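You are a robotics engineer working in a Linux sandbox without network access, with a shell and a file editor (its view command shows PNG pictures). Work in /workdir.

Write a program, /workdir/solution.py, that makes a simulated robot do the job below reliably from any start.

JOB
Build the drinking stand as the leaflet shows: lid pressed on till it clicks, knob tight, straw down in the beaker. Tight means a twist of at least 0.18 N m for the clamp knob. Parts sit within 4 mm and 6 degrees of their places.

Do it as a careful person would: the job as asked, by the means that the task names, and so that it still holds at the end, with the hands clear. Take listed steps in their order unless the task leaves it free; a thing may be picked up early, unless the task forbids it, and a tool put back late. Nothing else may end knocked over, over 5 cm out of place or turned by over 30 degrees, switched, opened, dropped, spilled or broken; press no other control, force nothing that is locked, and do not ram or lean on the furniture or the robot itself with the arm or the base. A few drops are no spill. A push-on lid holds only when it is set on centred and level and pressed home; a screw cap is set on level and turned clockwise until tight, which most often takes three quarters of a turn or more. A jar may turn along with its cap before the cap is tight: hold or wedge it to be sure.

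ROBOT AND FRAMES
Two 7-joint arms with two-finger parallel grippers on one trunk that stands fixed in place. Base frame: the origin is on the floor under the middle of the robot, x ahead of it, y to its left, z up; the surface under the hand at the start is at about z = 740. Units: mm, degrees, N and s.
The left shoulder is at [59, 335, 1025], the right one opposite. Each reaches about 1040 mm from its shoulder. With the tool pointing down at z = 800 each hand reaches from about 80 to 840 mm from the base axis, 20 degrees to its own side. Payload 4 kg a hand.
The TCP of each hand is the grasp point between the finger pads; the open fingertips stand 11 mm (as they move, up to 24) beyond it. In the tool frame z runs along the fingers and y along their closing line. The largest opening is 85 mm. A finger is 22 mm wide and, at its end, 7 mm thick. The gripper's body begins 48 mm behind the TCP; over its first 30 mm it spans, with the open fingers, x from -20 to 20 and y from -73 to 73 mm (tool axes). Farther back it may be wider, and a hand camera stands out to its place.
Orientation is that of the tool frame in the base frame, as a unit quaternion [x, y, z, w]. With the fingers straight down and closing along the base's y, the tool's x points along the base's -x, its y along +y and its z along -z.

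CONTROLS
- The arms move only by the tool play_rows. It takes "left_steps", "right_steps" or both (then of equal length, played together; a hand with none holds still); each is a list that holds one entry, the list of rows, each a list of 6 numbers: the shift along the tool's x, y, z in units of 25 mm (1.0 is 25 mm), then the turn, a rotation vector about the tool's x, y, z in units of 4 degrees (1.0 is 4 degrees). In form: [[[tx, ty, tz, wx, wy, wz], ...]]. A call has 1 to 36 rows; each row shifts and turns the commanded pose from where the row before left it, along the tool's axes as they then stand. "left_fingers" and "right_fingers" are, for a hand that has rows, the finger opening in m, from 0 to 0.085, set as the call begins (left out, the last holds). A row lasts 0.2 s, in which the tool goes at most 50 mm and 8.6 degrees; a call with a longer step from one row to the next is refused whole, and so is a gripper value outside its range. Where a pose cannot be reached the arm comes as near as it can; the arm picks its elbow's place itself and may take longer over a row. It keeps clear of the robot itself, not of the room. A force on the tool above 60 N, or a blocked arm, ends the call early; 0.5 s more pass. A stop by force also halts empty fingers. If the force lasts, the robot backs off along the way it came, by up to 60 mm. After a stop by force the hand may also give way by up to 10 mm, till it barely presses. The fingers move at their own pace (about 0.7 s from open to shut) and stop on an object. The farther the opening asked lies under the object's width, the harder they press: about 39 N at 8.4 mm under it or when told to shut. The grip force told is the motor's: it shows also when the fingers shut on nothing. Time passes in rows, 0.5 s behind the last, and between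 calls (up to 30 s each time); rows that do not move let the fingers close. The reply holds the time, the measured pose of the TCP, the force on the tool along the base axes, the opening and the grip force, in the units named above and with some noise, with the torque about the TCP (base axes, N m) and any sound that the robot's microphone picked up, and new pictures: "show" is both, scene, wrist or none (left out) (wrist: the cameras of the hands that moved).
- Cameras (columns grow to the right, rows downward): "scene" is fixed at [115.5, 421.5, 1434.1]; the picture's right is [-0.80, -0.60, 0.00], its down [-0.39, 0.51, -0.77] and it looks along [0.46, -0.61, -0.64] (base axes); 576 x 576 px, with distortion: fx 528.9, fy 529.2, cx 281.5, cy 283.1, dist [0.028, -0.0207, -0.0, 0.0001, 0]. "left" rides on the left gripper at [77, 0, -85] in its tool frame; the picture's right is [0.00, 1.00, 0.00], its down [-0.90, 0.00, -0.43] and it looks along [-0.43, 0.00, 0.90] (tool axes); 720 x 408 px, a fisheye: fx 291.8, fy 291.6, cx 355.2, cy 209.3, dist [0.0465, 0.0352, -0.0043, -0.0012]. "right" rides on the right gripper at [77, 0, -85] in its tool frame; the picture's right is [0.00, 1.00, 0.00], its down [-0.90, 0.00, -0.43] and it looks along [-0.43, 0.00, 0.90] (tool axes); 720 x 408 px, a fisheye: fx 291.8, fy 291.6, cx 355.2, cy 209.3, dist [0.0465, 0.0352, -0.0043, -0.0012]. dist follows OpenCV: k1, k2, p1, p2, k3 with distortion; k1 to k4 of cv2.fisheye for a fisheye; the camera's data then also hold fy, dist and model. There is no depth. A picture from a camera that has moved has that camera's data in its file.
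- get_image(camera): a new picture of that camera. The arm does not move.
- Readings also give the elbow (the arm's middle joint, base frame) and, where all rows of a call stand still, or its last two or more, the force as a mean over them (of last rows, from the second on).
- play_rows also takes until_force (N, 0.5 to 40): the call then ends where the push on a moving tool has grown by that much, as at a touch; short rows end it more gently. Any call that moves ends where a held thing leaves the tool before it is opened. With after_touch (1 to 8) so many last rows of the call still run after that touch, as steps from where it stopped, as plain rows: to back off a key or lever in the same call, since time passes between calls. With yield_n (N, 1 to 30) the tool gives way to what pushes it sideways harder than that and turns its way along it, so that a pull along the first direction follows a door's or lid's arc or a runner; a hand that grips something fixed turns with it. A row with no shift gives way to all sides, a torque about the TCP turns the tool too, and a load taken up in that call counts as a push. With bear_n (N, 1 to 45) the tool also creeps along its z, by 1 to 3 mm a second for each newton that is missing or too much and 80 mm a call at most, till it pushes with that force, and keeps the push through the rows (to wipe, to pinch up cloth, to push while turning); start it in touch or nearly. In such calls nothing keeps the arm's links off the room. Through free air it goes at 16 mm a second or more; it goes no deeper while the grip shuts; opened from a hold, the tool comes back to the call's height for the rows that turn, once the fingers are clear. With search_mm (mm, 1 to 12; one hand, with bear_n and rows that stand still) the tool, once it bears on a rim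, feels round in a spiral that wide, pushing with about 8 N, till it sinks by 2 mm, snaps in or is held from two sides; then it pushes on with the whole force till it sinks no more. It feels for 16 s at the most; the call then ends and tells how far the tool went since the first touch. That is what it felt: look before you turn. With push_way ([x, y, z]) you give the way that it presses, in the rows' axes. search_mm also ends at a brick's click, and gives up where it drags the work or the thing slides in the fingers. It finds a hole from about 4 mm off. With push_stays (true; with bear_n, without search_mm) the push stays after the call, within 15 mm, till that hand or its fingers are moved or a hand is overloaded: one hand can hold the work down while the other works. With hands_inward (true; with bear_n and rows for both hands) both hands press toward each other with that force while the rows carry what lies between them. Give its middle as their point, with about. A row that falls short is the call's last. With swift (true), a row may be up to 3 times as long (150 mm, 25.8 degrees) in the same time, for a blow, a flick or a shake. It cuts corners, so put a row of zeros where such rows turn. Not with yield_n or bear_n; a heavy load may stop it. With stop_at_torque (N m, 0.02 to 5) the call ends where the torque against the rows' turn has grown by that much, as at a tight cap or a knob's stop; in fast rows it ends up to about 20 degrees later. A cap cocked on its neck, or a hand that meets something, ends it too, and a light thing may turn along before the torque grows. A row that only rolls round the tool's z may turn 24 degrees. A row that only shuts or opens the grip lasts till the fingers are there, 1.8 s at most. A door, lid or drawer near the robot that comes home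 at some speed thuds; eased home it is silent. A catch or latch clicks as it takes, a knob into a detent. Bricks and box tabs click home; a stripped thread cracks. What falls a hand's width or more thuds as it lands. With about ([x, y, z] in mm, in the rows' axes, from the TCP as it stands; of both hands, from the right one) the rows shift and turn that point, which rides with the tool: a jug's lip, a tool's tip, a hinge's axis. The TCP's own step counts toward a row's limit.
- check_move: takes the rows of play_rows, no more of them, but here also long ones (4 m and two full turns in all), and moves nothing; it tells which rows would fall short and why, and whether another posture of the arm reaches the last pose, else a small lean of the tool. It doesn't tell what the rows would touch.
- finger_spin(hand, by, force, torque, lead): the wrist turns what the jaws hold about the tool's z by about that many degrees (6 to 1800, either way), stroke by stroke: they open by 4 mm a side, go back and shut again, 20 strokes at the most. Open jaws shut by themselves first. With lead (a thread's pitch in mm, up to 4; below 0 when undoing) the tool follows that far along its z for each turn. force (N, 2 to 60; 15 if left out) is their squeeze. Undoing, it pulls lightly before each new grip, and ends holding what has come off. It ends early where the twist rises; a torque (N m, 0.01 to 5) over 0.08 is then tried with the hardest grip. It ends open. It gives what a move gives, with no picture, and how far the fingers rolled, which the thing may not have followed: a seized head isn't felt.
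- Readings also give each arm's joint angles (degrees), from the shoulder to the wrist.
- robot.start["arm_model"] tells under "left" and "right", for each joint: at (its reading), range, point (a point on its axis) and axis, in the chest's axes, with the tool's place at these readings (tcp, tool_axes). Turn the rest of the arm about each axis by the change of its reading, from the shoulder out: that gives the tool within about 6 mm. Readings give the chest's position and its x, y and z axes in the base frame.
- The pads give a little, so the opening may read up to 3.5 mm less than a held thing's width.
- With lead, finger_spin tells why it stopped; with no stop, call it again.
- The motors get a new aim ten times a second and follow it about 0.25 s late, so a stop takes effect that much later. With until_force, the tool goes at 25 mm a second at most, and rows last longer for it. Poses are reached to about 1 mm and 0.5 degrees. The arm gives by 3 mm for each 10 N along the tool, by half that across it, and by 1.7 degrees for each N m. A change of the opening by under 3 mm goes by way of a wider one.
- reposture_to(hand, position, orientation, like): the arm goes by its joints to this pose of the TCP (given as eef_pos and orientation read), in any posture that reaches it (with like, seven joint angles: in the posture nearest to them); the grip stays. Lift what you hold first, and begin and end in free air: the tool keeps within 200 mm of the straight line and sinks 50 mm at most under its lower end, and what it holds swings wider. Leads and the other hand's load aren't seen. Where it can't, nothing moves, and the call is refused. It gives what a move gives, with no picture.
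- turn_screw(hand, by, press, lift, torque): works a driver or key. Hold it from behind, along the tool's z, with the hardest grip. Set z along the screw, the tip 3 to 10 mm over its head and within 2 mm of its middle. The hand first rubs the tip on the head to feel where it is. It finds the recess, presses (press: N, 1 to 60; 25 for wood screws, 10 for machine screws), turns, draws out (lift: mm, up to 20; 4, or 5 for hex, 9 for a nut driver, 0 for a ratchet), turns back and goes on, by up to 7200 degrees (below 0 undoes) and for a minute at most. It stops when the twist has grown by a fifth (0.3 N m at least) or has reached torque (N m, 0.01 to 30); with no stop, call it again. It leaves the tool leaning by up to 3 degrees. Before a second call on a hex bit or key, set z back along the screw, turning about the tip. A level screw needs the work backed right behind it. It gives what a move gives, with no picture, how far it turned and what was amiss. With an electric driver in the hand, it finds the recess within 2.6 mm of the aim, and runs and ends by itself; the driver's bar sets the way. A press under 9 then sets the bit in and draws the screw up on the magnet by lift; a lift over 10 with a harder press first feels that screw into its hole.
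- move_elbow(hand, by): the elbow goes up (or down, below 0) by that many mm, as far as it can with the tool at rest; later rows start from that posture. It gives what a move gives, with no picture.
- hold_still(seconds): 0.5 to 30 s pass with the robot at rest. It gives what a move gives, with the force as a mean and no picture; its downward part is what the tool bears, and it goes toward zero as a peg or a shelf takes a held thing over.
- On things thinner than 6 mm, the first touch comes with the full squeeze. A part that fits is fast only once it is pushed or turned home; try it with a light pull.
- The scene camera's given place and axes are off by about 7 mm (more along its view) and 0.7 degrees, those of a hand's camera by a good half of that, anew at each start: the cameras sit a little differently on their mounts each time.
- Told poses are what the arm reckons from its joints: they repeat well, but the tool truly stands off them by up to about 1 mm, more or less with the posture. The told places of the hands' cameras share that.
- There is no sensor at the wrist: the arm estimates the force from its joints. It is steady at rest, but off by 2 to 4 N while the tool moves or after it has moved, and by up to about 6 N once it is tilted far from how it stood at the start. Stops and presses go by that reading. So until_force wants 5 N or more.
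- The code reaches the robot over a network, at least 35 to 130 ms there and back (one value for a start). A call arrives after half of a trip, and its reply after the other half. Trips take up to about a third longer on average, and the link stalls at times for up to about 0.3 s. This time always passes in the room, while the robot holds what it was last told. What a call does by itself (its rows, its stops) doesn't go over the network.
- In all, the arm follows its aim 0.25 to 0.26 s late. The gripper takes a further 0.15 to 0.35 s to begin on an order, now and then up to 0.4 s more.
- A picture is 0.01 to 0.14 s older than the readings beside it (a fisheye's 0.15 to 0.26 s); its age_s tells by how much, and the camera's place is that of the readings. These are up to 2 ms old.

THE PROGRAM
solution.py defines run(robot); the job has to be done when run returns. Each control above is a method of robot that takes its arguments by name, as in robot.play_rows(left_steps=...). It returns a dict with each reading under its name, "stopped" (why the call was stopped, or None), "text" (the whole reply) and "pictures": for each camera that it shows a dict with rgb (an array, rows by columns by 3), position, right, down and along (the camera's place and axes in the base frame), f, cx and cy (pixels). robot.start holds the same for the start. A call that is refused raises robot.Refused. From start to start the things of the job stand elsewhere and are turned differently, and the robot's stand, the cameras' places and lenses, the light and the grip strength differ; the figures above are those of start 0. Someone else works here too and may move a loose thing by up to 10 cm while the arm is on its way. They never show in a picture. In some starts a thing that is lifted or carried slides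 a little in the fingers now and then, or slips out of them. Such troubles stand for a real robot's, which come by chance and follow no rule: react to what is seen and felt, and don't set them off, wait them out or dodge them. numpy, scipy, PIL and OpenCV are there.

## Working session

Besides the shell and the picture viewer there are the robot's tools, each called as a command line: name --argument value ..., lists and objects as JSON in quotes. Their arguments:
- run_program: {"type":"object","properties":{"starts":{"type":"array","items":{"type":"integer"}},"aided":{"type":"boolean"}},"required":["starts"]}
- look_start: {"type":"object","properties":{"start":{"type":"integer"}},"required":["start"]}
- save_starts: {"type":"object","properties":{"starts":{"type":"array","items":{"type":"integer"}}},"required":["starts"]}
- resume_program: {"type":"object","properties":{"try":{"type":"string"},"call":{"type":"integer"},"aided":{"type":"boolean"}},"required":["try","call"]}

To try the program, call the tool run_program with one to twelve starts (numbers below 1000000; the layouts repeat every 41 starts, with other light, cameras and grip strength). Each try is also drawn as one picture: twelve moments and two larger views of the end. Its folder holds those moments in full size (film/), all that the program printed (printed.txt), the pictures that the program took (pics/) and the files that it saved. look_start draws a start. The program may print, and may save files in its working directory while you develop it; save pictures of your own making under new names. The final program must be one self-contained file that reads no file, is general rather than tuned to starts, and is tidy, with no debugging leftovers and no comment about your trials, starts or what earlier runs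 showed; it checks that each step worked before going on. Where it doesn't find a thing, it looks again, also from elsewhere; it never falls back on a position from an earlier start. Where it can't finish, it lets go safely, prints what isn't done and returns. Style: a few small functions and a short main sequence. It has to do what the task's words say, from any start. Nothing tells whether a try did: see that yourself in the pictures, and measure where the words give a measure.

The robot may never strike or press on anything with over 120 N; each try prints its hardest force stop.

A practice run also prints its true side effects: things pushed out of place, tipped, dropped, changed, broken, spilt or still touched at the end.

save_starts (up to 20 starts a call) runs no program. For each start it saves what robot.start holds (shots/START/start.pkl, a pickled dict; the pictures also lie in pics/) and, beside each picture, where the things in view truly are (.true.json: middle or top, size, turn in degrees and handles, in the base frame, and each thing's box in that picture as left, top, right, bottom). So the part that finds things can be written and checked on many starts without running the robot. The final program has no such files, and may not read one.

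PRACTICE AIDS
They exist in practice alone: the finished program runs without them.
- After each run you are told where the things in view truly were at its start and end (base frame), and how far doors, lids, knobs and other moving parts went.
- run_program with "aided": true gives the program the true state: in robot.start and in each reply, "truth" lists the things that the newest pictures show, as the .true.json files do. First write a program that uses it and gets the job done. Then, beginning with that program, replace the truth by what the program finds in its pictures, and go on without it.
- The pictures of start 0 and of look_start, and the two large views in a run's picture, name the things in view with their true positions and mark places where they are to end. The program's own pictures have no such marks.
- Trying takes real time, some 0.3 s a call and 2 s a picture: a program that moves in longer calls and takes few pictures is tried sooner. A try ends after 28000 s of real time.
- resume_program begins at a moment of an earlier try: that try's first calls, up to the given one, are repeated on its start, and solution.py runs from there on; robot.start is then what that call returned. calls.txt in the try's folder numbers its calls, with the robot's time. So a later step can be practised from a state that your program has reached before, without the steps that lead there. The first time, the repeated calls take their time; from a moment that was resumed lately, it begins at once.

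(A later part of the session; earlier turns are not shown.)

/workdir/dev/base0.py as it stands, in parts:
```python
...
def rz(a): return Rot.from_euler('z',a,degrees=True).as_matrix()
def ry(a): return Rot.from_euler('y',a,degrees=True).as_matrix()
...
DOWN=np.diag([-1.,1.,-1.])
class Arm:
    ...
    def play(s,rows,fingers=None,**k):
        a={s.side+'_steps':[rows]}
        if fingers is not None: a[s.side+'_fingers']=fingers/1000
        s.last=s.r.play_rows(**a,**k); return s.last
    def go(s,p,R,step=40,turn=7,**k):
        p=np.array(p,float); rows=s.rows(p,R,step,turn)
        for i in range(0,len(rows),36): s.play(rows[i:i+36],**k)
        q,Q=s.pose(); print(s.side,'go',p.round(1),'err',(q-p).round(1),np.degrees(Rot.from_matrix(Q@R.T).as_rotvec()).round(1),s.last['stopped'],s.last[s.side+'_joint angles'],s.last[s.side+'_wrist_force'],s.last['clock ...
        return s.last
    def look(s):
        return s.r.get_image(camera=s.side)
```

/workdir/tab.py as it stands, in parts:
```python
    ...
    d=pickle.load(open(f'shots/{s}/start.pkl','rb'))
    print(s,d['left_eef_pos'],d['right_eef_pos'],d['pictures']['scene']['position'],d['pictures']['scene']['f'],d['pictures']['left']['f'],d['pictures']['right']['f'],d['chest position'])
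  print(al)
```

View /workdir/pics/m1.png

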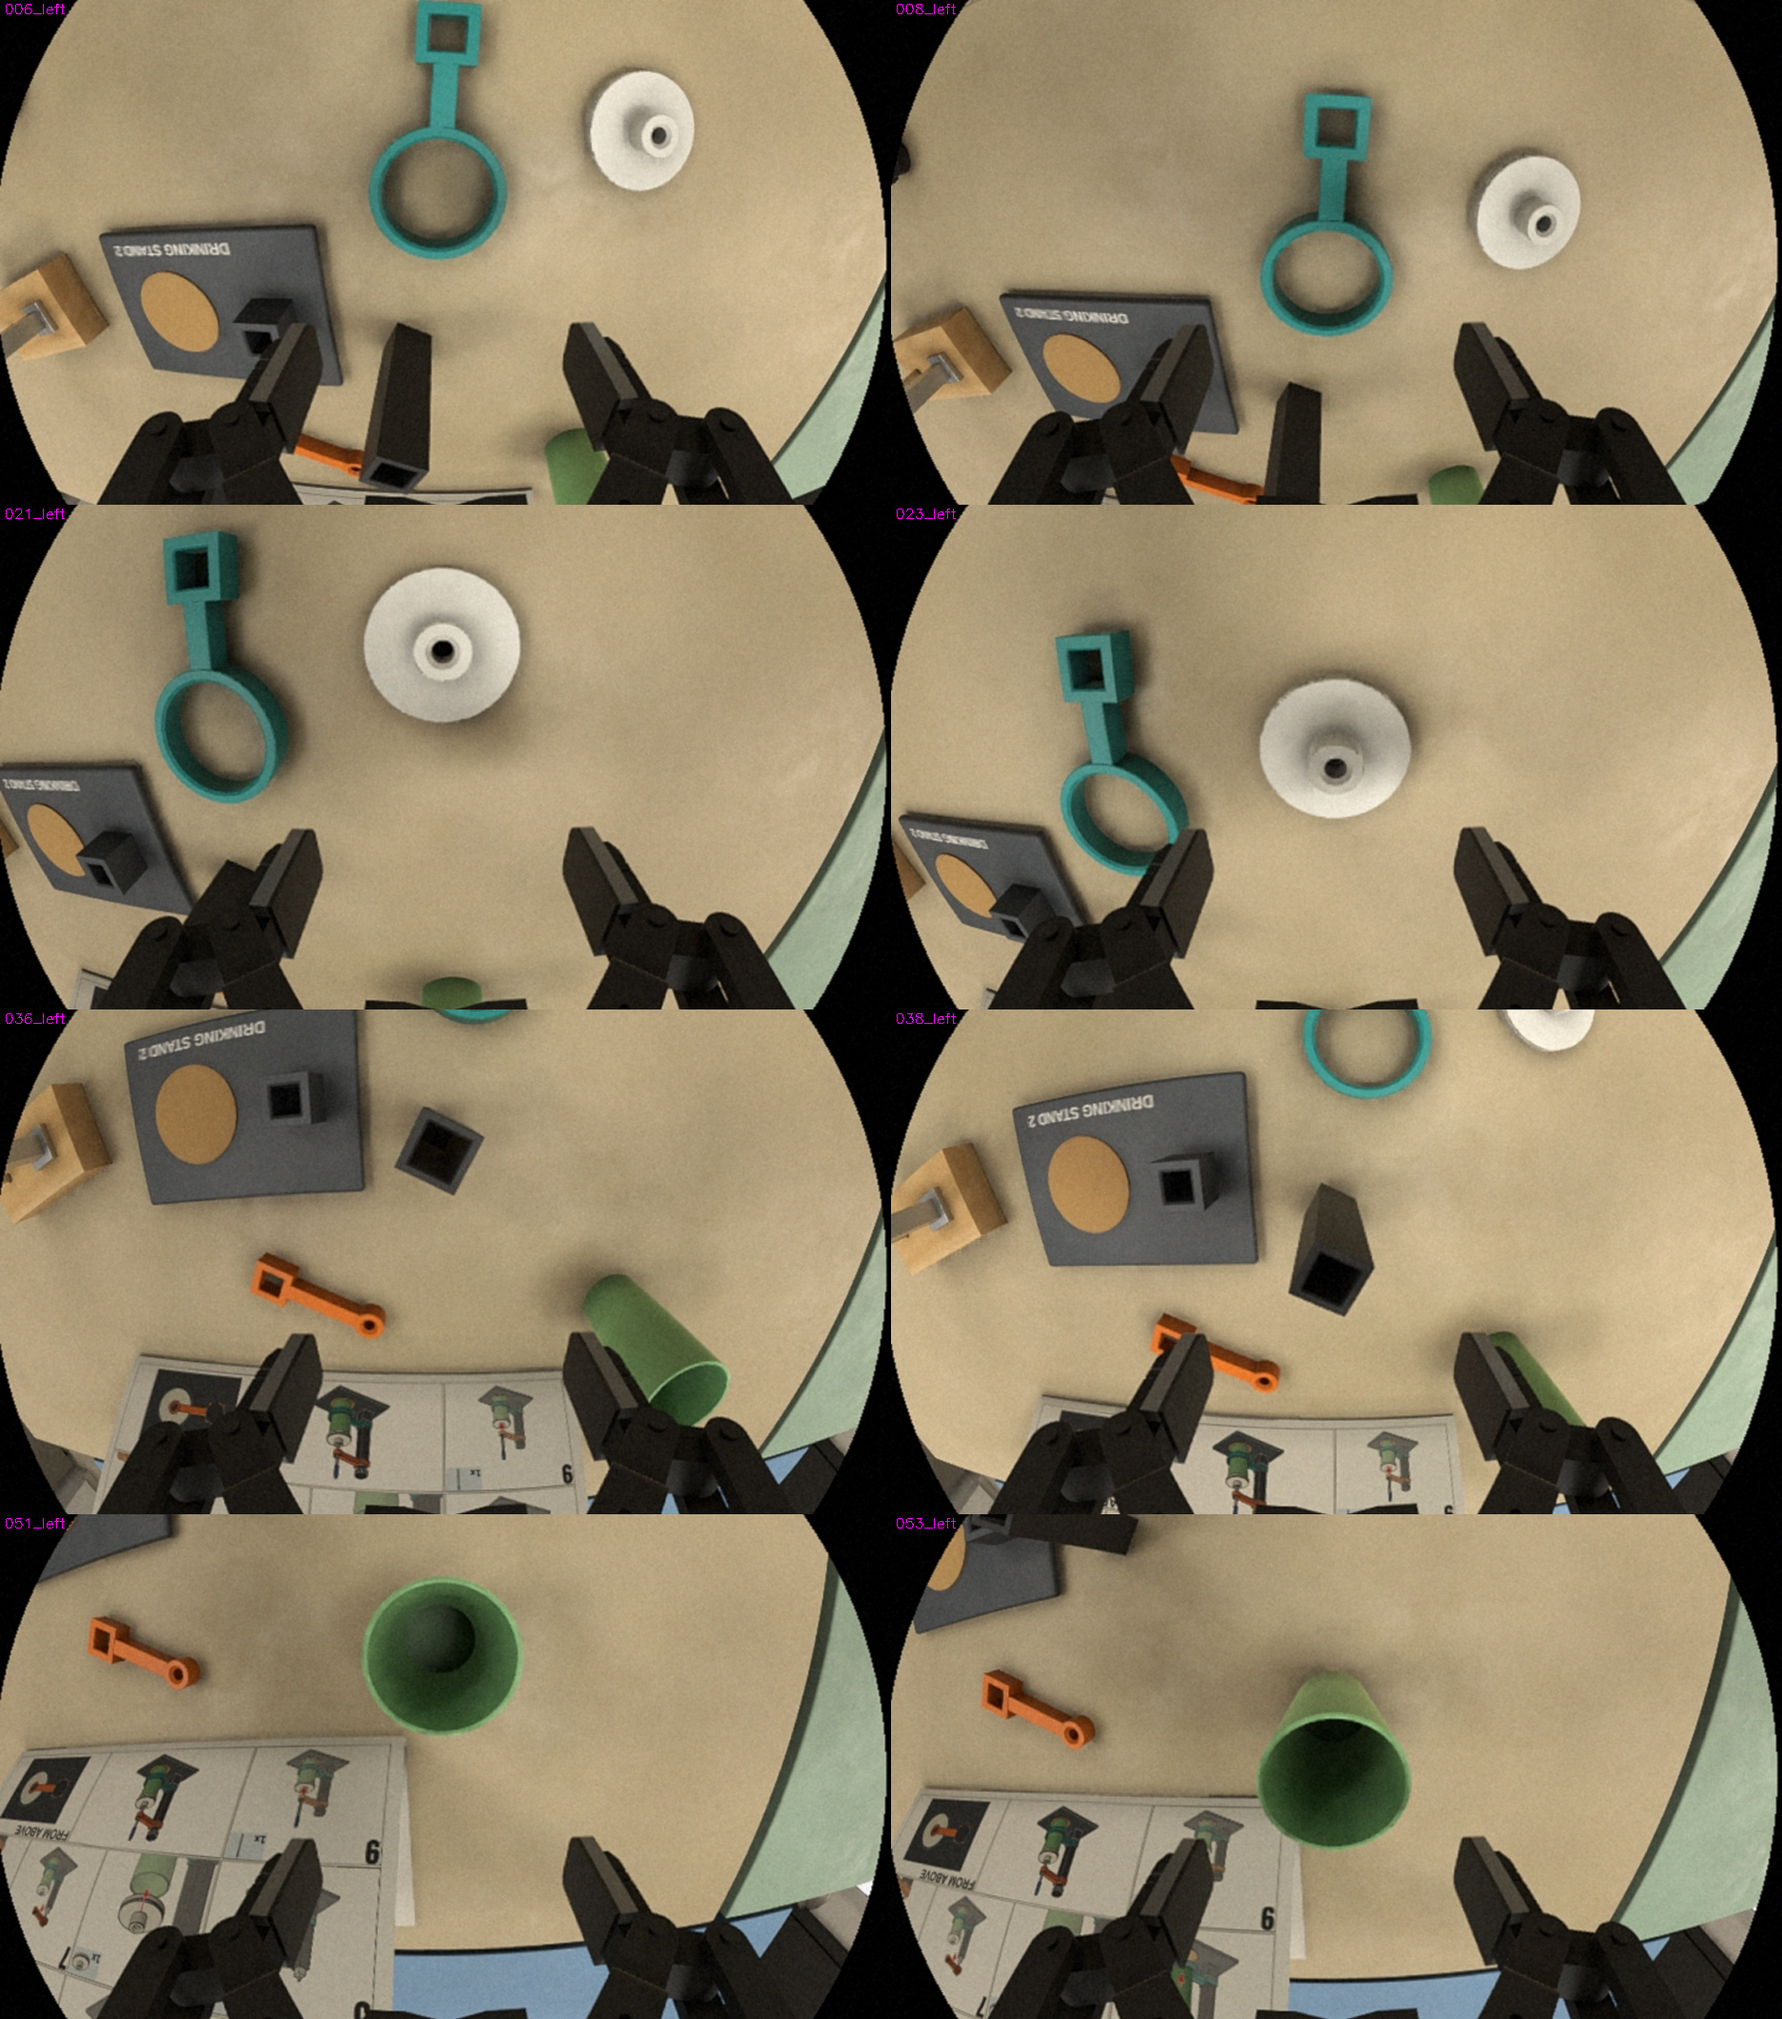

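View /workdir/pics/m2.png

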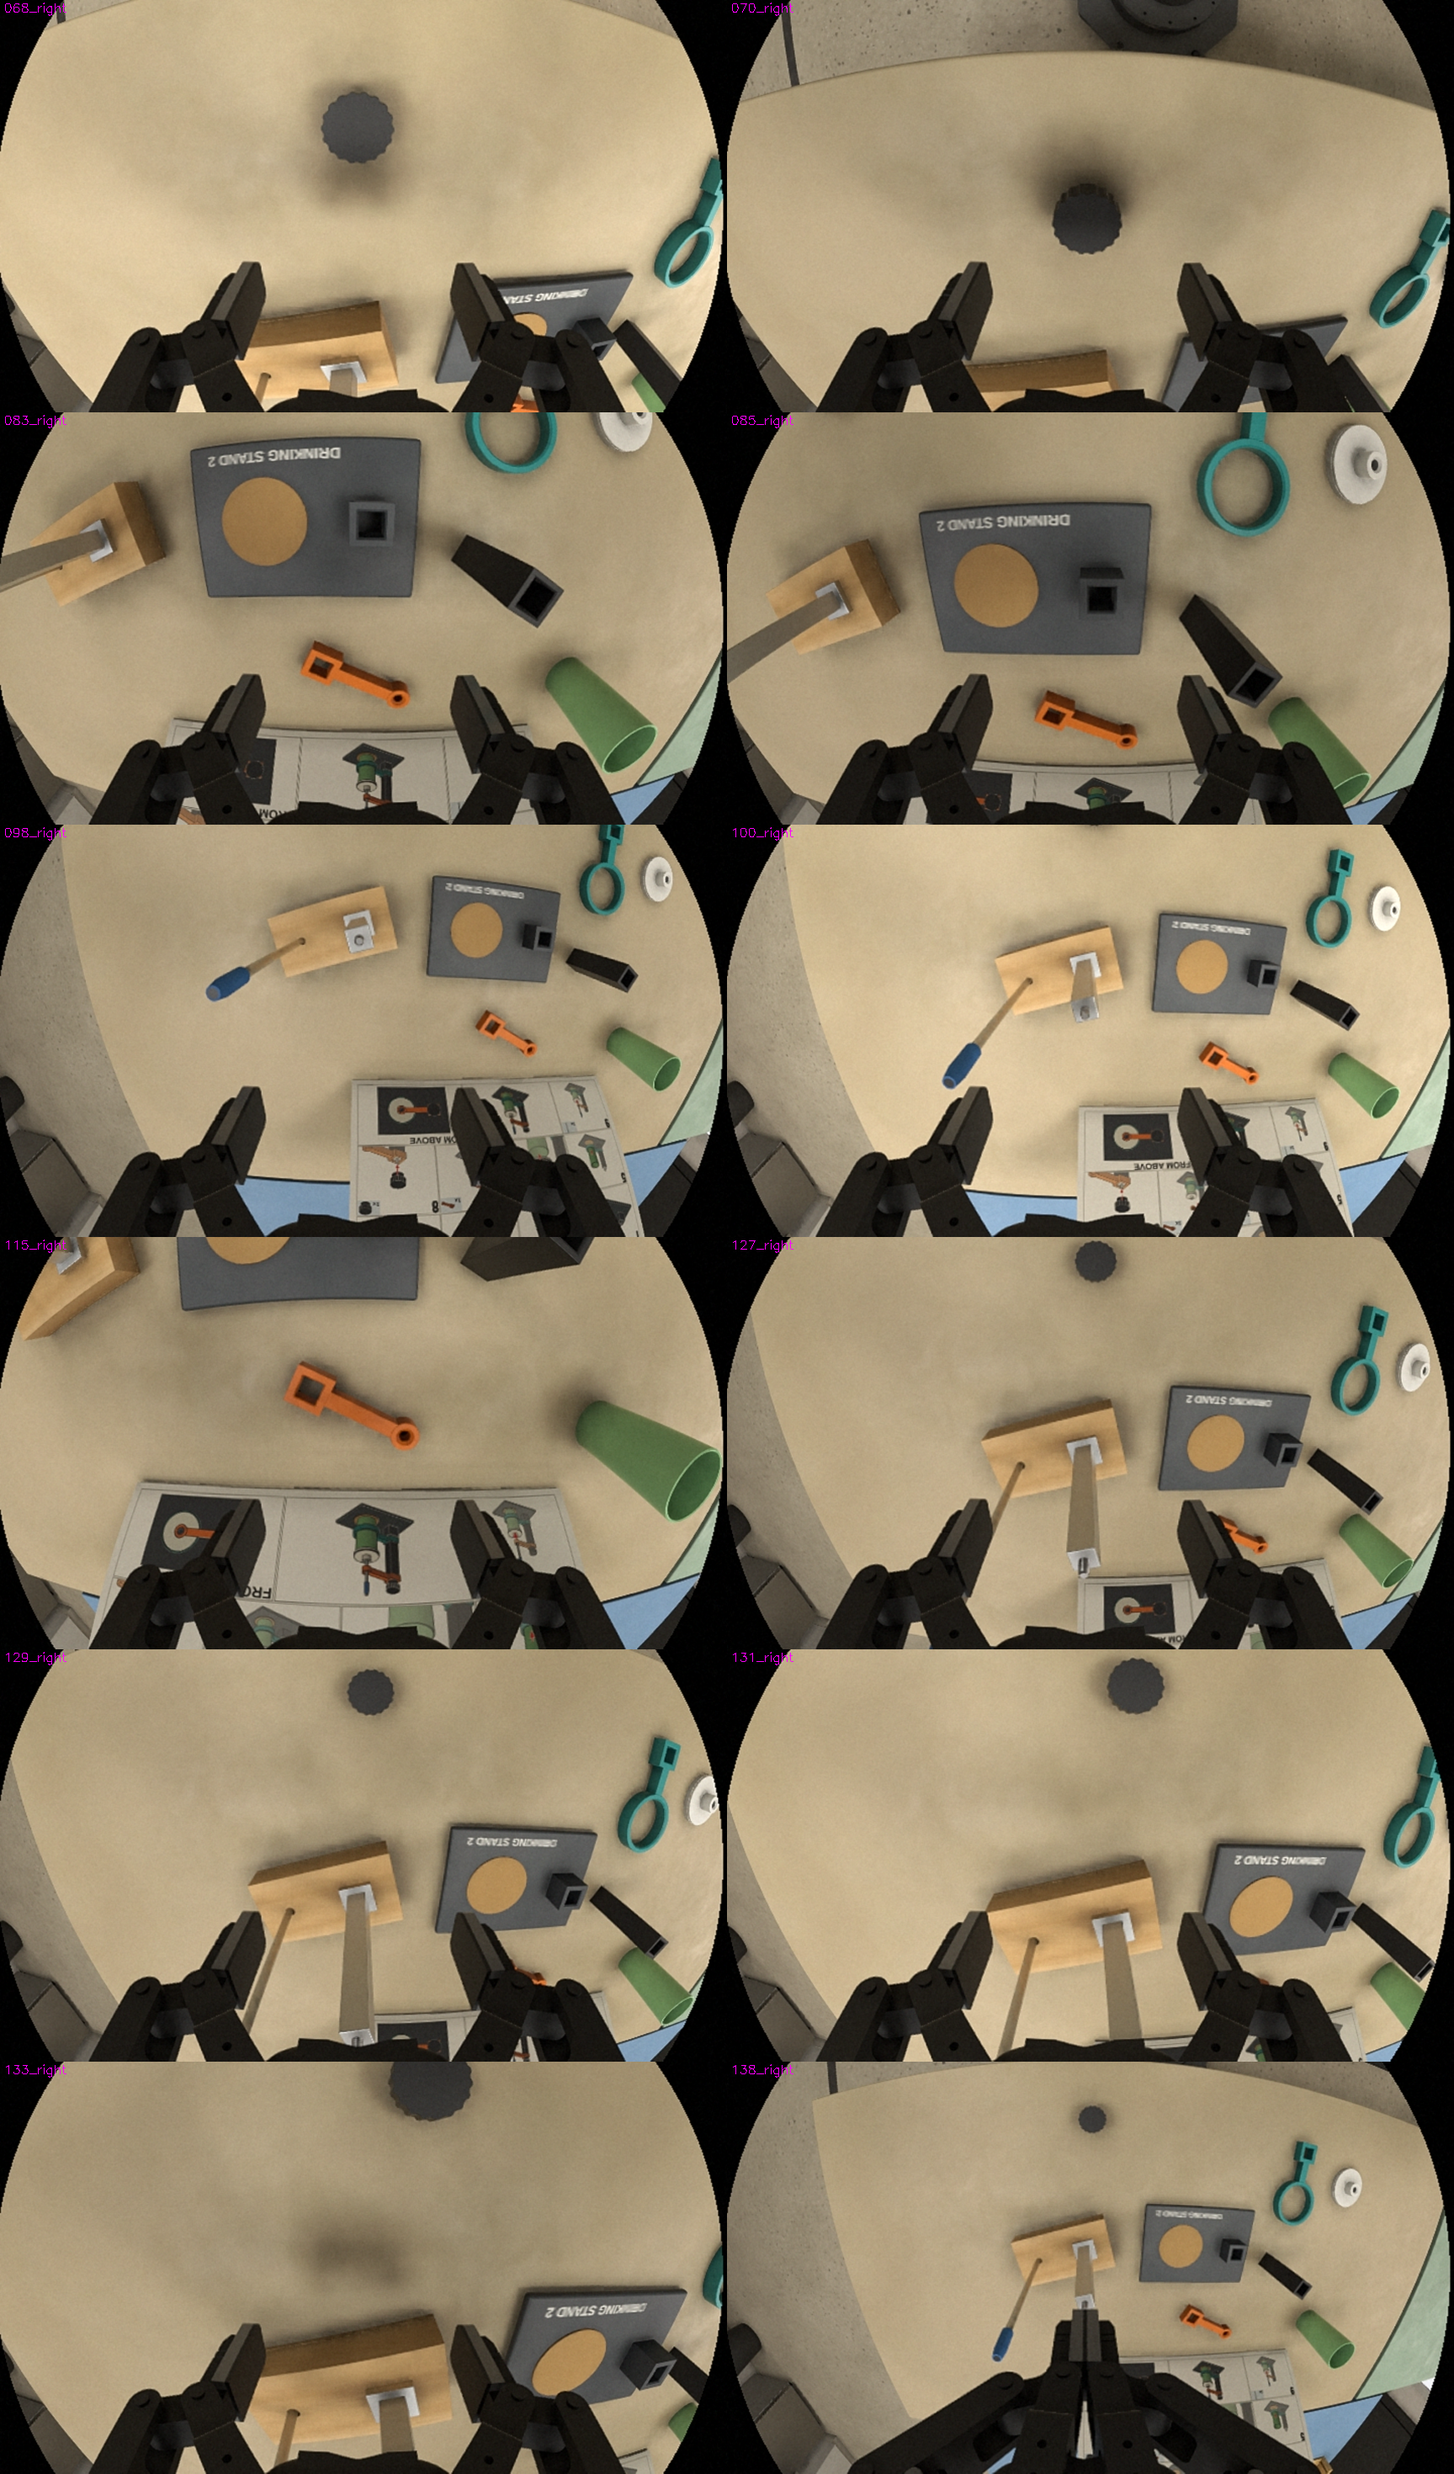

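```bash
cd /workdir; cat > dev/geo0.py <<'E'
import json,glob,numpy as np,cv2
from PIL import Image
from scipy.spatial.transform import Rotation as Rot
from scipy.optimize import least_squares
from scipy.ndimage import map_coordinates
def loadpic(f):
    d=json.load(open(f[:-4]+'.json')); d['rgb']=np.array(Image.open(f).convert('RGB')); d['file']=f; return d
def pose(x=0,y=0,z=0,yaw=0):
    T=np.eye(4); T[:3,:3]=Rot.from_euler('z',yaw,degrees=True).as_matrix(); T[:3,3]=x,y,z; return T
def nudge(v):
    T=np.eye(4); T[:3,:3]=Rot.from_rotvec(np.radians(v[3:6])).as_matrix(); T[:3,3]=v[:3]; return T
def app(T,P): return P@T[:3,:3].T+T[:3,3]
def camT(d):
    T=np.eye(4); T[:3,:3]=Rot.from_matrix(np.array([d['right'],d['down'],d['along']]).T).as_matrix(); T[:3,3]=d['position']; return T
def proj(d,Pc,k=(0,0,0)):
    r=np.hypot(Pc[...,0],Pc[...,1])+1e-9; t=np.arctan2(r,Pc[...,2]); t2=t*t; k1,k2,k3,k4=d['dist']
    s=t*(1+t2*(k1+t2*(k2+t2*(k3+t2*k4))))/r*(1+k[0]/100)
    return np.stack([d['f']*s*Pc[...,0]+d['cx']+k[1],d['fy']*s*Pc[...,1]+d['cy']+k[2]],-1)
def box(x,y,hx,hy,z0,z1,hole=False): return ('box',x,y,hx,hy,z0,z1,hole)
def rnd(x,y,r0,r1,z0,z1,hole=False): return ('rnd',x,y,r0,r1,z0,z1,hole)
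def inside(M,P):
    out=np.zeros(P.shape[:-1],bool)
    for k,x,y,a,b,z0,z1,h in M:
        dx,dy,z=P[...,0]-x,P[...,1]-y,P[...,2]
        m=(z>z0-h*.6)&(z<z1+h*.6)
        m&=(abs(dx)<a)&(abs(dy)<b) if k=='box' else np.hypot(dx,dy)<a+(b-a)*(z-z0)/(z1-z0)
        out=out&~m if h else out|m
    return out
def edges(M,eye,M0=None,step=2.):
    P,T,S=[],[],[]
    def line(a,b,n,s=0):
        a,b=np.array(a,float),np.array(b,float); u=((np.arange(n)+.5)/n)[:,None]
        P.append(a+u*(b-a)); T.append(np.tile((b-a)/np.linalg.norm(b-a),(n,1))); S.append(np.full(n,s))
    for (k,x,y,a,b,z0,z1,h),m0 in zip(M,M0 or M):
        N=lambda L:int(np.clip(L/step,2,60))
        if k=='box':
            c=[(x-a,y-b),(x+a,y-b),(x+a,y+b),(x-a,y+b)]
            for i in range(4):
                for z in (z0,z1): line((*c[i],z),(*c[i-3],z),N(2*m0[3+i%2]))
                line((*c[i],z0),(*c[i],z1),N(m0[6]-m0[5]))
        else:
            for r,z,r_ in ((a,z0,m0[3]),(b,z1,m0[4])):
                n=max(12,N(6.28*r_)); t=np.arange(n)*2*np.pi/n
                P.append(np.c_[x+r*np.cos(t),y+r*np.sin(t),np.full(n,z)]); T.append(np.c_[-np.sin(t),np.cos(t),0*t]); S.append(np.zeros(n))
            D=np.hypot(eye[0]-x,eye[1]-y); re=a+(b-a)*(eye[2]-z0)/(z1-z0); ang=np.arctan2(eye[1]-y,eye[0]-x); w=np.arccos(np.clip(re/D,-1,1))
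            for t in (ang-w,ang+w): line((x+a*np.cos(t),y+a*np.sin(t),z0),(x+b*np.cos(t),y+b*np.sin(t),z1),N(m0[6]-m0[5]),-1 if h or abs(re)>D else 1)
    return np.vstack(P),np.vstack(T),np.concatenate(S)
def visible(M,eye,P,T,S):
    u=np.cross(T,[.3,.5,.81]); u/=np.linalg.norm(u,axis=1)[:,None]; v=np.cross(T,u); t=np.arange(16)*np.pi/8+.1
    fr=inside(M,P[:,None]+.3*(np.cos(t)[:,None]*u[:,None]+np.sin(t)[:,None]*v[:,None])).mean(1)
    ok=np.where(S==1,(fr>.1)&(fr<.7),(S==0)&(abs(fr-.5)>.09)&(fr>0)&(fr<1))
    d=eye-P; d/=np.linalg.norm(d,axis=1)[:,None]
    return ok&~inside(M,P[:,None]+d[:,None]*np.geomspace(.8,150,60)[:,None]).any(1)
def measure(d,uv,n,w):
    if 'lg' not in d: d['lg']=cv2.GaussianBlur(np.sqrt(d['rgb'].astype(np.float32)+4)*16,(0,0),.6)
    s=np.arange(-w-1,w+1.01,.25); tn=n[:,::-1]*[1,-1]
    pr=0
    for o in (-1,0,1):
        q=(uv[:,None]+s[:,None]*n[:,None]+o*tn[:,None]).astype(np.float32)
        pr=pr+np.stack([map_coordinates(d['lg'][...,c],[q[...,1],q[...,0]],order=1) for c in range(3)],-1)/3
    g=np.linalg.norm(pr[:,6:]-pr[:,:-6],axis=-1)/1.5; s=s[3:-3]
    pk=(g[:,1:-1]>=g[:,2:])&(g[:,1:-1]>g[:,:-2])
    sc=np.where(pk,np.minimum(g[:,1:-1],15)*np.exp(-.5*(s[1:-1]/w*1.5)**2),0); j=sc.argmax(1)+1; i=np.arange(len(j))
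    a,b,c=g[i,j-1],g[i,j],g[i,j+1]
    off=s[j]+.25*.5*(a-c)/np.minimum(a-2*b+c,-1e-6)
    return np.where(sc.max(1)>0,off,0),np.where(sc.max(1)>0,b,0)
def fingermask(uv):
    x=abs(uv[:,0]-355); y=uv[:,1]
    return (y>380)|(y<4)|((x>85)&(y>245)&(y>245+(x-130)*.5))|(np.hypot(uv[:,0]-355,y-209)>345)
def solve(views,build,x0,sig,wins=(8,5,3,2,2),verbose=True,mask=fingermask):
    """build(x,d)-> list of (model,T_obj_to_cam), intr"""
    x=x0.copy()
    for w in wins:
        obs=[]
        for d in views:
            L,k=build(x,d); o=[]
            for M,T in L:
                eye=np.linalg.inv(T)[:3,3]; P,Tn,S=edges(M,eye); v=visible(M,eye,P,Tn,S)
                uv=proj(d,app(T,P),k); t=proj(d,app(T,P+Tn*.1),k)-uv; l=np.linalg.norm(t,axis=1); v&=(l>.02)&~mask(uv); n=(t/(l[:,None]+1e-12))[:,::-1]*[1,-1]
                idx=np.flatnonzero(v)
                if len(idx)==0: o.append(None); continue
                off,g=measure(d,uv[idx],n[idx],w); ok=g>4; idx=idx[ok]
                o.append((M,idx,uv[idx]+off[ok,None]*n[idx],n[idx],np.minimum(g[ok]/15,1)))
            obs.append(o)
        def res(x):
            r=[]
            for d,o in zip(views,obs):
                L,k=build(x,d)
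                for (M,T),ob in zip(L,o):
                    if ob is None: continue
                    M0,idx,m,n,wt=ob; P=edges(M,np.linalg.inv(T)[:3,3],M0)[0][idx]
                    r.append(((proj(d,app(T,P),k)-m)*n).sum(1)*wt)
            return np.concatenate(r)
        for it in range(2):
            r=res(x); J=np.stack([(res(x+np.eye(len(x))[i]*1e-3)-r)/1e-3 for i in range(len(x))],1)
            dx=np.zeros(len(x))
            for _ in range(8):
                W=1/(1+((r+J@dx)/(w/4))**2)
                dx=-np.linalg.solve(J.T@(J*W[:,None])+np.diag(1/sig**2),J.T@(W*r)+(x-x0)/sig**2)
            x=x+dx
        if verbose: r=res(x); print(w,len(r),'med',np.median(abs(r)).round(3))
    return x
def draw(d,L,k=(0,0,0),sc=4,margin=15):
    im=cv2.resize(d['rgb'],None,fx=sc,fy=sc,interpolation=cv2.INTER_CUBIC); U=[]
    for M,T in L:
        eye=np.linalg.inv(T)[:3,3]; P,Tn,S=edges(M,eye); v=visible(M,eye,P,Tn,S); uv=proj(d,app(T,P[v]),k); U.append(uv)
        for p in uv: cv2.circle(im,tuple(np.round((p+.5)*sc-.5).astype(int).tolist()),1,(255,0,255),-1)
    U=np.vstack(U); a=np.maximum(U.min(0)-margin,0).astype(int)*sc; b=(U.max(0)+margin).astype(int)*sc
    return im[a[1]:b[1],a[0]:b[0]]
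def tile(ims,out,cols=3):
    h=max(i.shape[0] for i in ims); w=max(i.shape[1] for i in ims)
    ims=[np.pad(i,((0,h-i.shape[0]),(0,w-i.shape[1]),(0,0))) for i in ims]
    while len(ims)%cols: ims.append(ims[0]*0)
    Image.fromarray(np.vstack([np.hstack(ims[i:i+cols]) for i in range(0,len(ims),cols)])).save(out)
E
cat > dev/m1.py <<'E'
import sys; sys.path.insert(0,'dev')
from geo0 import *
fs=sorted(glob.glob('runs/004_start1/pics/*.png'))[3:]
D=[loadpic(f) for f in fs]
views=[D[i] for i in (10,11,12,13,14,25,26,27,28,29,30,31,40,41,42)]
def base(p): return [box(0,0,85,60,0,8+p[0]),box(-45+p[1],0,14+p[2],14+p[2],8+p[0],38),box(-45+p[1],0,8.5+p[3],8.5+p[3],12,38,True),rnd(33+p[4],0,32+p[5],32+p[5],8+p[0],8.4+p[0]+p[6])]
def build(x,d):
    c=x[:6] if 'left' in d['file'] else x[6:12]
    return [(base(x[15:22]),np.linalg.inv(camT(d)@nudge(c))@pose(510+x[12],-40+x[13],740,-90+x[14]))],x[22:25]
x=solve(views,build,np.zeros(25),np.array([5,5,5,1,1,1]*2+[.01,.01,.01]+[3]*6+[.01]+[.01]*3),wins=(12,8,5,3,2,2))
print(x.round(2)); np.save('dev/x1.npy',x)
tile([draw(d,*build(x,d),sc=3) for d in (views[0],views[5],views[6],views[9])],'pics/m1.png',2)
E
time python3 dev/m1.py
```

```text
12 8450 med 0.867
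8 8508 med 0.68
5 8368 med 0.613
3 8363 med 0.567
2 8243 med 0.53
2 8233 med 0.51
[ 1.41  0.54 -0.54  0.26 -0.25  0.37  2.4  -1.98 -9.23 -0.05 -0.2  -0.44
  0.   -0.   -0.    1.57 -5.59  0.14 -0.15 -4.25  1.46  0.   -0.    0.
 -0.  ]
real	0m7.826s
user	0m8.883s
sys	0m0.280s
```

View /workdir/pics/m1.png

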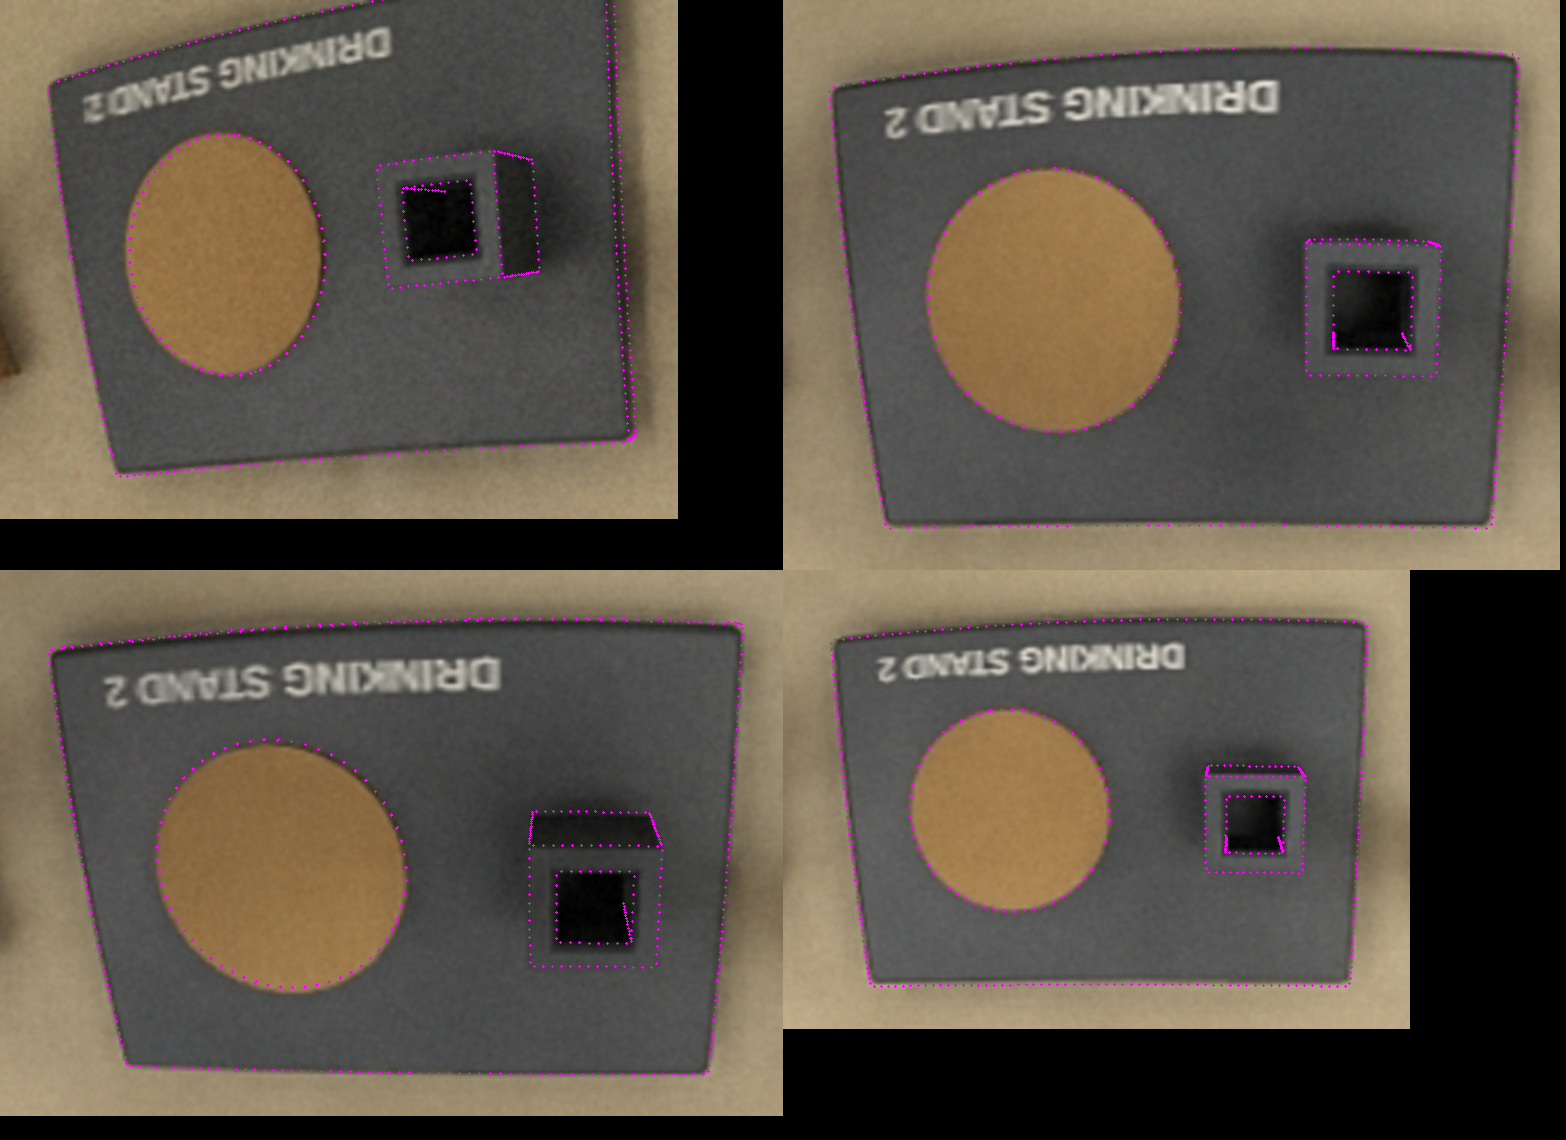

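```bash
cd /workdir; cat > dev/m1.py <<'E'
import sys; sys.path.insert(0,'dev')
from geo0 import *
np.set_printoptions(suppress=True,linewidth=200)
fs=sorted(glob.glob('runs/004_start1/pics/*.png'))[3:]
D=[loadpic(f) for f in fs]
views=[D[i] for i in (0,1,2,3,4,5,6,7,8,9,10,11,12,13,14,25,26,27,28,29,30,31,32,33,34,40,41,42)]
def base(p): return [box(0,0,85+p[7],60+p[7],0,8+p[0]),box(-50+p[1],0,14+p[2],14+p[2],8+p[0],38+p[8]),box(-50+p[1],0,8.5+p[3],8.5+p[3],12,38+p[8],True),rnd(28+p[4],0,33+p[5],33+p[5],8+p[0],8.1+p[0]+p[6])]
def ring(p): return [box(0,0,14.5+p[0],14.5+p[0],0,16),box(29,0,17,6+p[1],0+2,16+p[2]),rnd(78+p[3],0,34.5+p[4],34.5+p[4],0,16+p[7]),rnd(78+p[3],0,29.5+p[5],29.5+p[5],0,16+p[7],True),box(0,0,9+p[6],9+p[6],0,16,True)]
def build(x,d):
    c=x[:9] if 'left' in d['file'] else x[9:18]
    C=np.linalg.inv(camT(d)@nudge(c))
    return [(base(x[21:30]),C@pose(510+x[18],-40+x[19],740,-90+x[20])),(ring(x[33:41]),C@pose(404+x[30],115+x[31],740,-4+x[32])@pose(-49))],c[6:9]
for ks in (.001,2):
  x=solve(views,build,np.zeros(41),np.array([5,5,5,1,1,1,ks,ks,ks]*2+[.01,.01,.01]+[3]*6+[.01,1,1]+[.05]*3+[2]*8),wins=(12,8,5,3,2,2))
  for a,b in ((0,9),(9,18),(18,21),(21,30),(30,33),(33,41)): print(x[a:b].round(2))
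np.save('dev/x1.npy',x)
def one(d,i):
    L,k=build(x,d); return draw(d,L[i:i+1],k,sc=3)
tile([one(views[10],0),one(views[16],0),one(views[0],1),one(views[6],1)],'pics/m1.png',2)
E
time python3 dev/m1.py
```

```text
12 18789 med 1.067
8 19022 med 0.736
5 18761 med 0.576
3 18686 med 0.509
2 18405 med 0.48
2 18317 med 0.474
[ 0.19 -0.2   0.56  0.29 -0.15  0.23  0.    0.    0.  ]
[ 0.71 -1.63 -7.64  0.11  0.09 -0.42 -0.    0.   -0.  ]
[-0. -0. -0.]
[ 1.78  0.06  0.07 -0.14 -0.18 -0.37  0.   -0.77 -0.35]
[0.11 0.04 0.08]
[-0.31 -0.03 -0.89  0.3  -0.25 -0.49 -0.28 -0.73]
12 18789 med 1.043
8 18850 med 0.73
5 18799 med 0.574
3 18709 med 0.5
2 18418 med 0.469
2 18292 med 0.466
[ 0.74  0.36 -0.4  -0.11 -0.27  0.16  0.42 -0.05  2.69]
[ 1.73 -2.85 -5.34  0.49 -0.1  -0.53 -0.78 -0.   -3.08]
[-0. -0.  0.]
[ 1.58 -0.1   0.05 -0.14 -0.19 -0.27  0.   -0.71 -0.67]
[0.12 0.05 0.06]
[-0.3  -0.01 -0.81  0.32 -0.26 -0.41 -0.31 -0.66]
real	1m17.856s
user	1m18.548s
sys	0m0.308s
```

View /workdir/pics/m1.png

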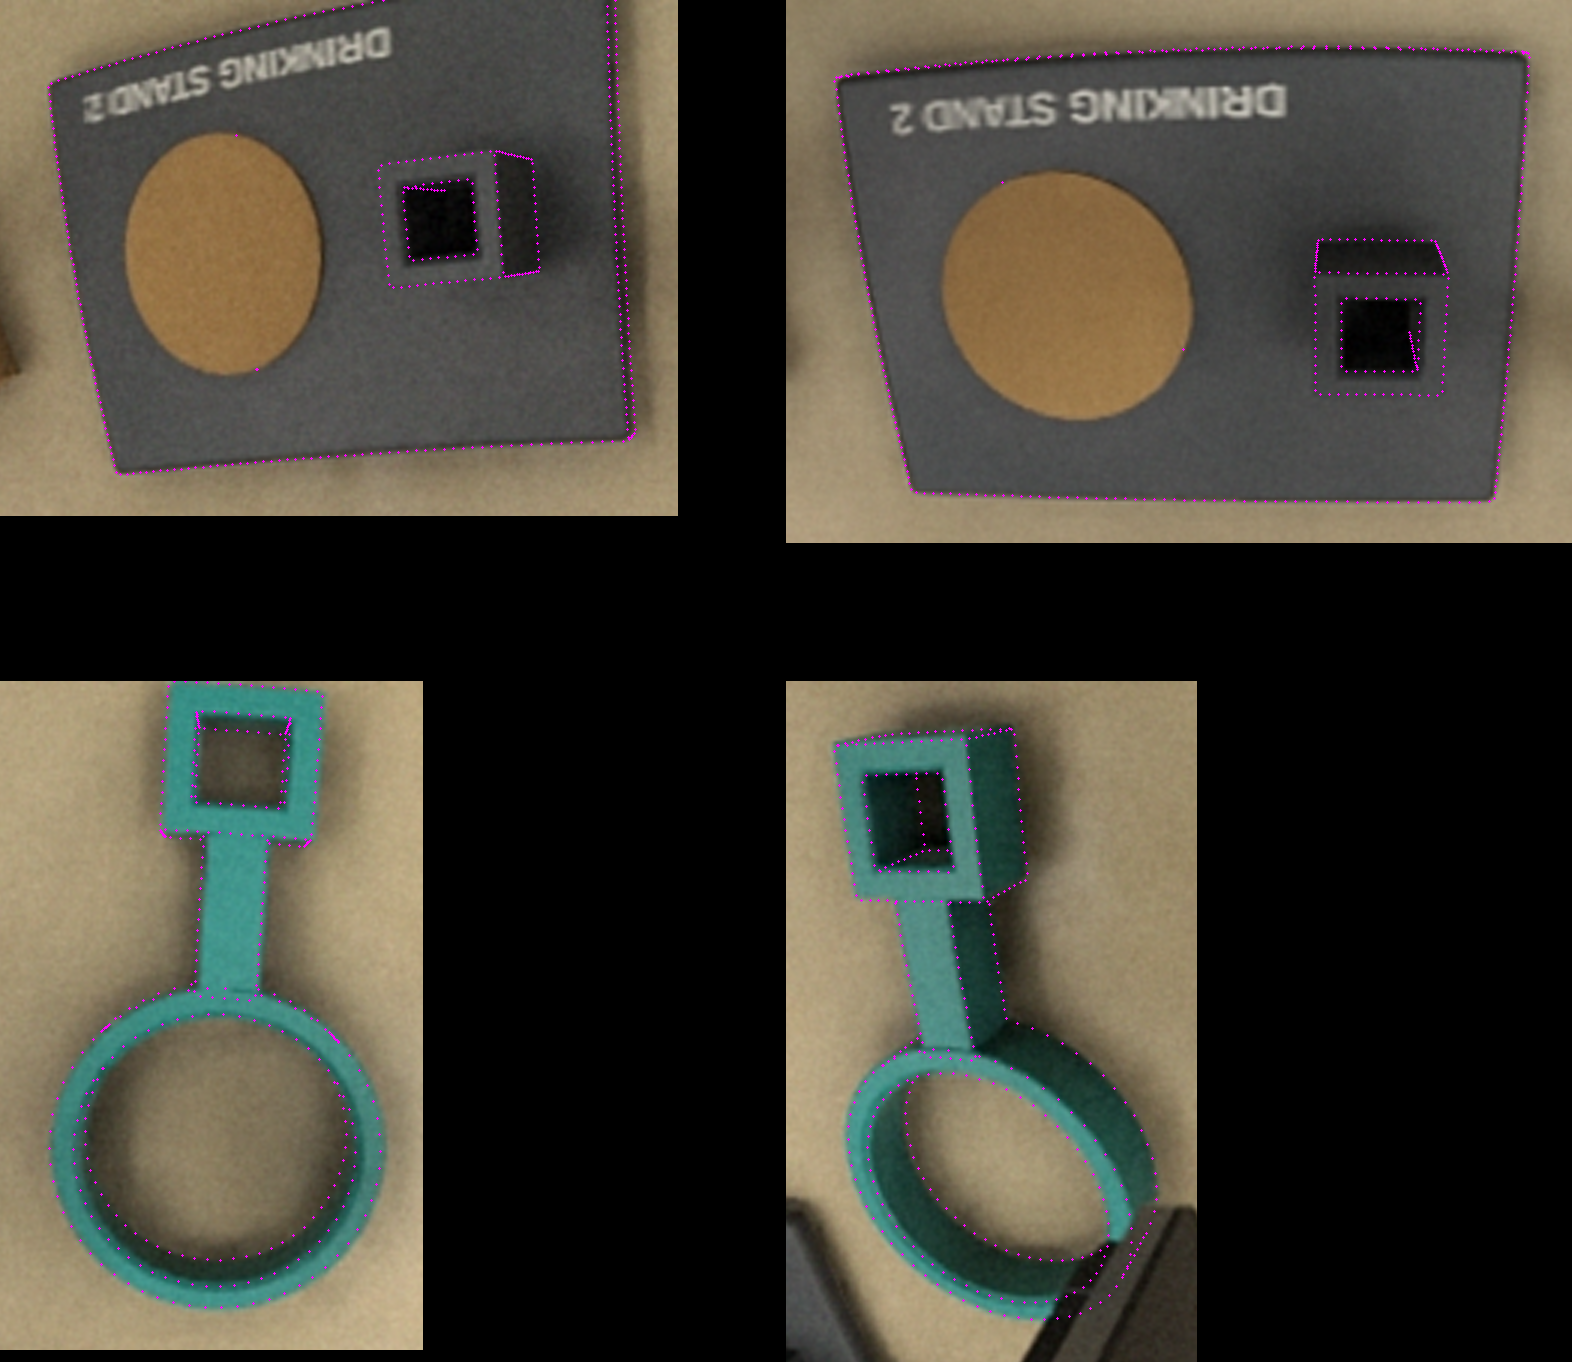

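```bash
cd /workdir; cat dev/base0.py > solution.py; cat >> solution.py <<'E'
def run(robot):
    np.set_printoptions(suppress=True,linewidth=200)
    L=Arm(robot,'left'); R=Arm(robot,'right')
    T={t['name']:t for t in robot.start['truth']}
    def show(A,tag):
        p,Q=A.pose(); print(tag,p,np.degrees(Rot.from_matrix(Q@DOWN.T).as_rotvec()).round(2),A.last[A.side+'_wrist_force'],A.last[A.side+'_ft_torque'],A.last[A.side+'_joint angles'],A.last['clock'])
    def hold(A,t=.5):
        A.last=robot.hold_still(seconds=t)
    L.go([400,450,1100],DOWN)
    R.go([550,0,1000],DOWN)
    for i in range(3): hold(R); show(R,'hold')
    for i in range(3): R.play([[0]*6]); show(R,'zero')
    for i in range(6): R.play([[0,.02,0,0,0,0]]); show(R,'+y.5')
    for i in range(6): R.play([[0,-.02,0,0,0,0]]); show(R,'-y.5')
    for i in range(4): R.play([[-.02,0,0,0,0,0]]); show(R,'+x.5')
    for i in range(4): R.play([[.02,0,0,0,0,0]]); show(R,'-x.5')
    for i in range(6): R.play([[0,0,.2,0,0,0]]*4); show(R,'-z20')
    R.play([[0,0,-1,0,0,0]]*5); show(R,'up')
    for i in range(3): R.play([[0,0,.2,0,0,0]]*8,until_force=6); show(R,'-z40 uf')
    print(R.last['text'])
    def view(A,c,z,yaw,off,tilt=0):
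        Q=rz(yaw)@ry(tilt)@DOWN
        A.go(np.array([c[0],c[1],z])+rz(yaw)@[off,0,0],Q); hold(A,.8); show(A,'view'); A.look()
    for yaw,off,z in ((0,50,880),(45,50,880),(0,0,880),(-45,30,880),(-90,50,880),(-135,50,880),(-180,50,880),(-90,0,940),(0,50,960)):
        view(R,[510,-20],z,yaw,off)
    R.go([500,-20,1050],DOWN); R.go([400,-450,1050],DOWN)
    L.go([500,0,1050],DOWN)
    for yaw,off,z in ((0,50,880),(-35,50,880),(0,0,880),(45,30,880),(90,50,880),(135,50,880),(180,50,880),(90,0,940),(0,50,960)):
        view(L,[510,-20],z,yaw,off)
    for n,z in (('beaker ring',810),('beaker lid',800),('straw guide',800),('spacer tube',880),('slim beaker',900)):
        c=T[n]['centre']
        p,Q=L.pose(); L.go([p[0],p[1],950],Q); L.go([c[0],c[1],950],DOWN)
        for yaw,off in ((0,40),(0,0),(90,10),(45,10)):
            view(L,c,z+(90 if n=='straw guide' and yaw else 0),yaw,off)
    p,Q=L.pose(); L.go([p[0],p[1],1050],Q); L.go([400,450,1100],DOWN)
    R.go([341,-200,1050],DOWN)
    for yaw,off,z,tilt in ((0,40,800,0),(0,0,790,0),(-90,10,790,0),(0,-30,790,-20)): view(R,[341,-200],z,yaw,off,tilt)
    R.go([341,-200,1000],DOWN); R.go([509,-208,1020],rz(-75)@DOWN)
    for yaw,off,z,tilt in ((-75,60,1000,0),(-75,0,1000,0),(-75,0,940,0),(-75,-20,935,0),(-30,-20,935,0),(-75,-50,900,-20),(-75,-60,840,-20)): view(R,[509,-208],z,yaw,off,tilt)
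E
```

```text
(no output)
```

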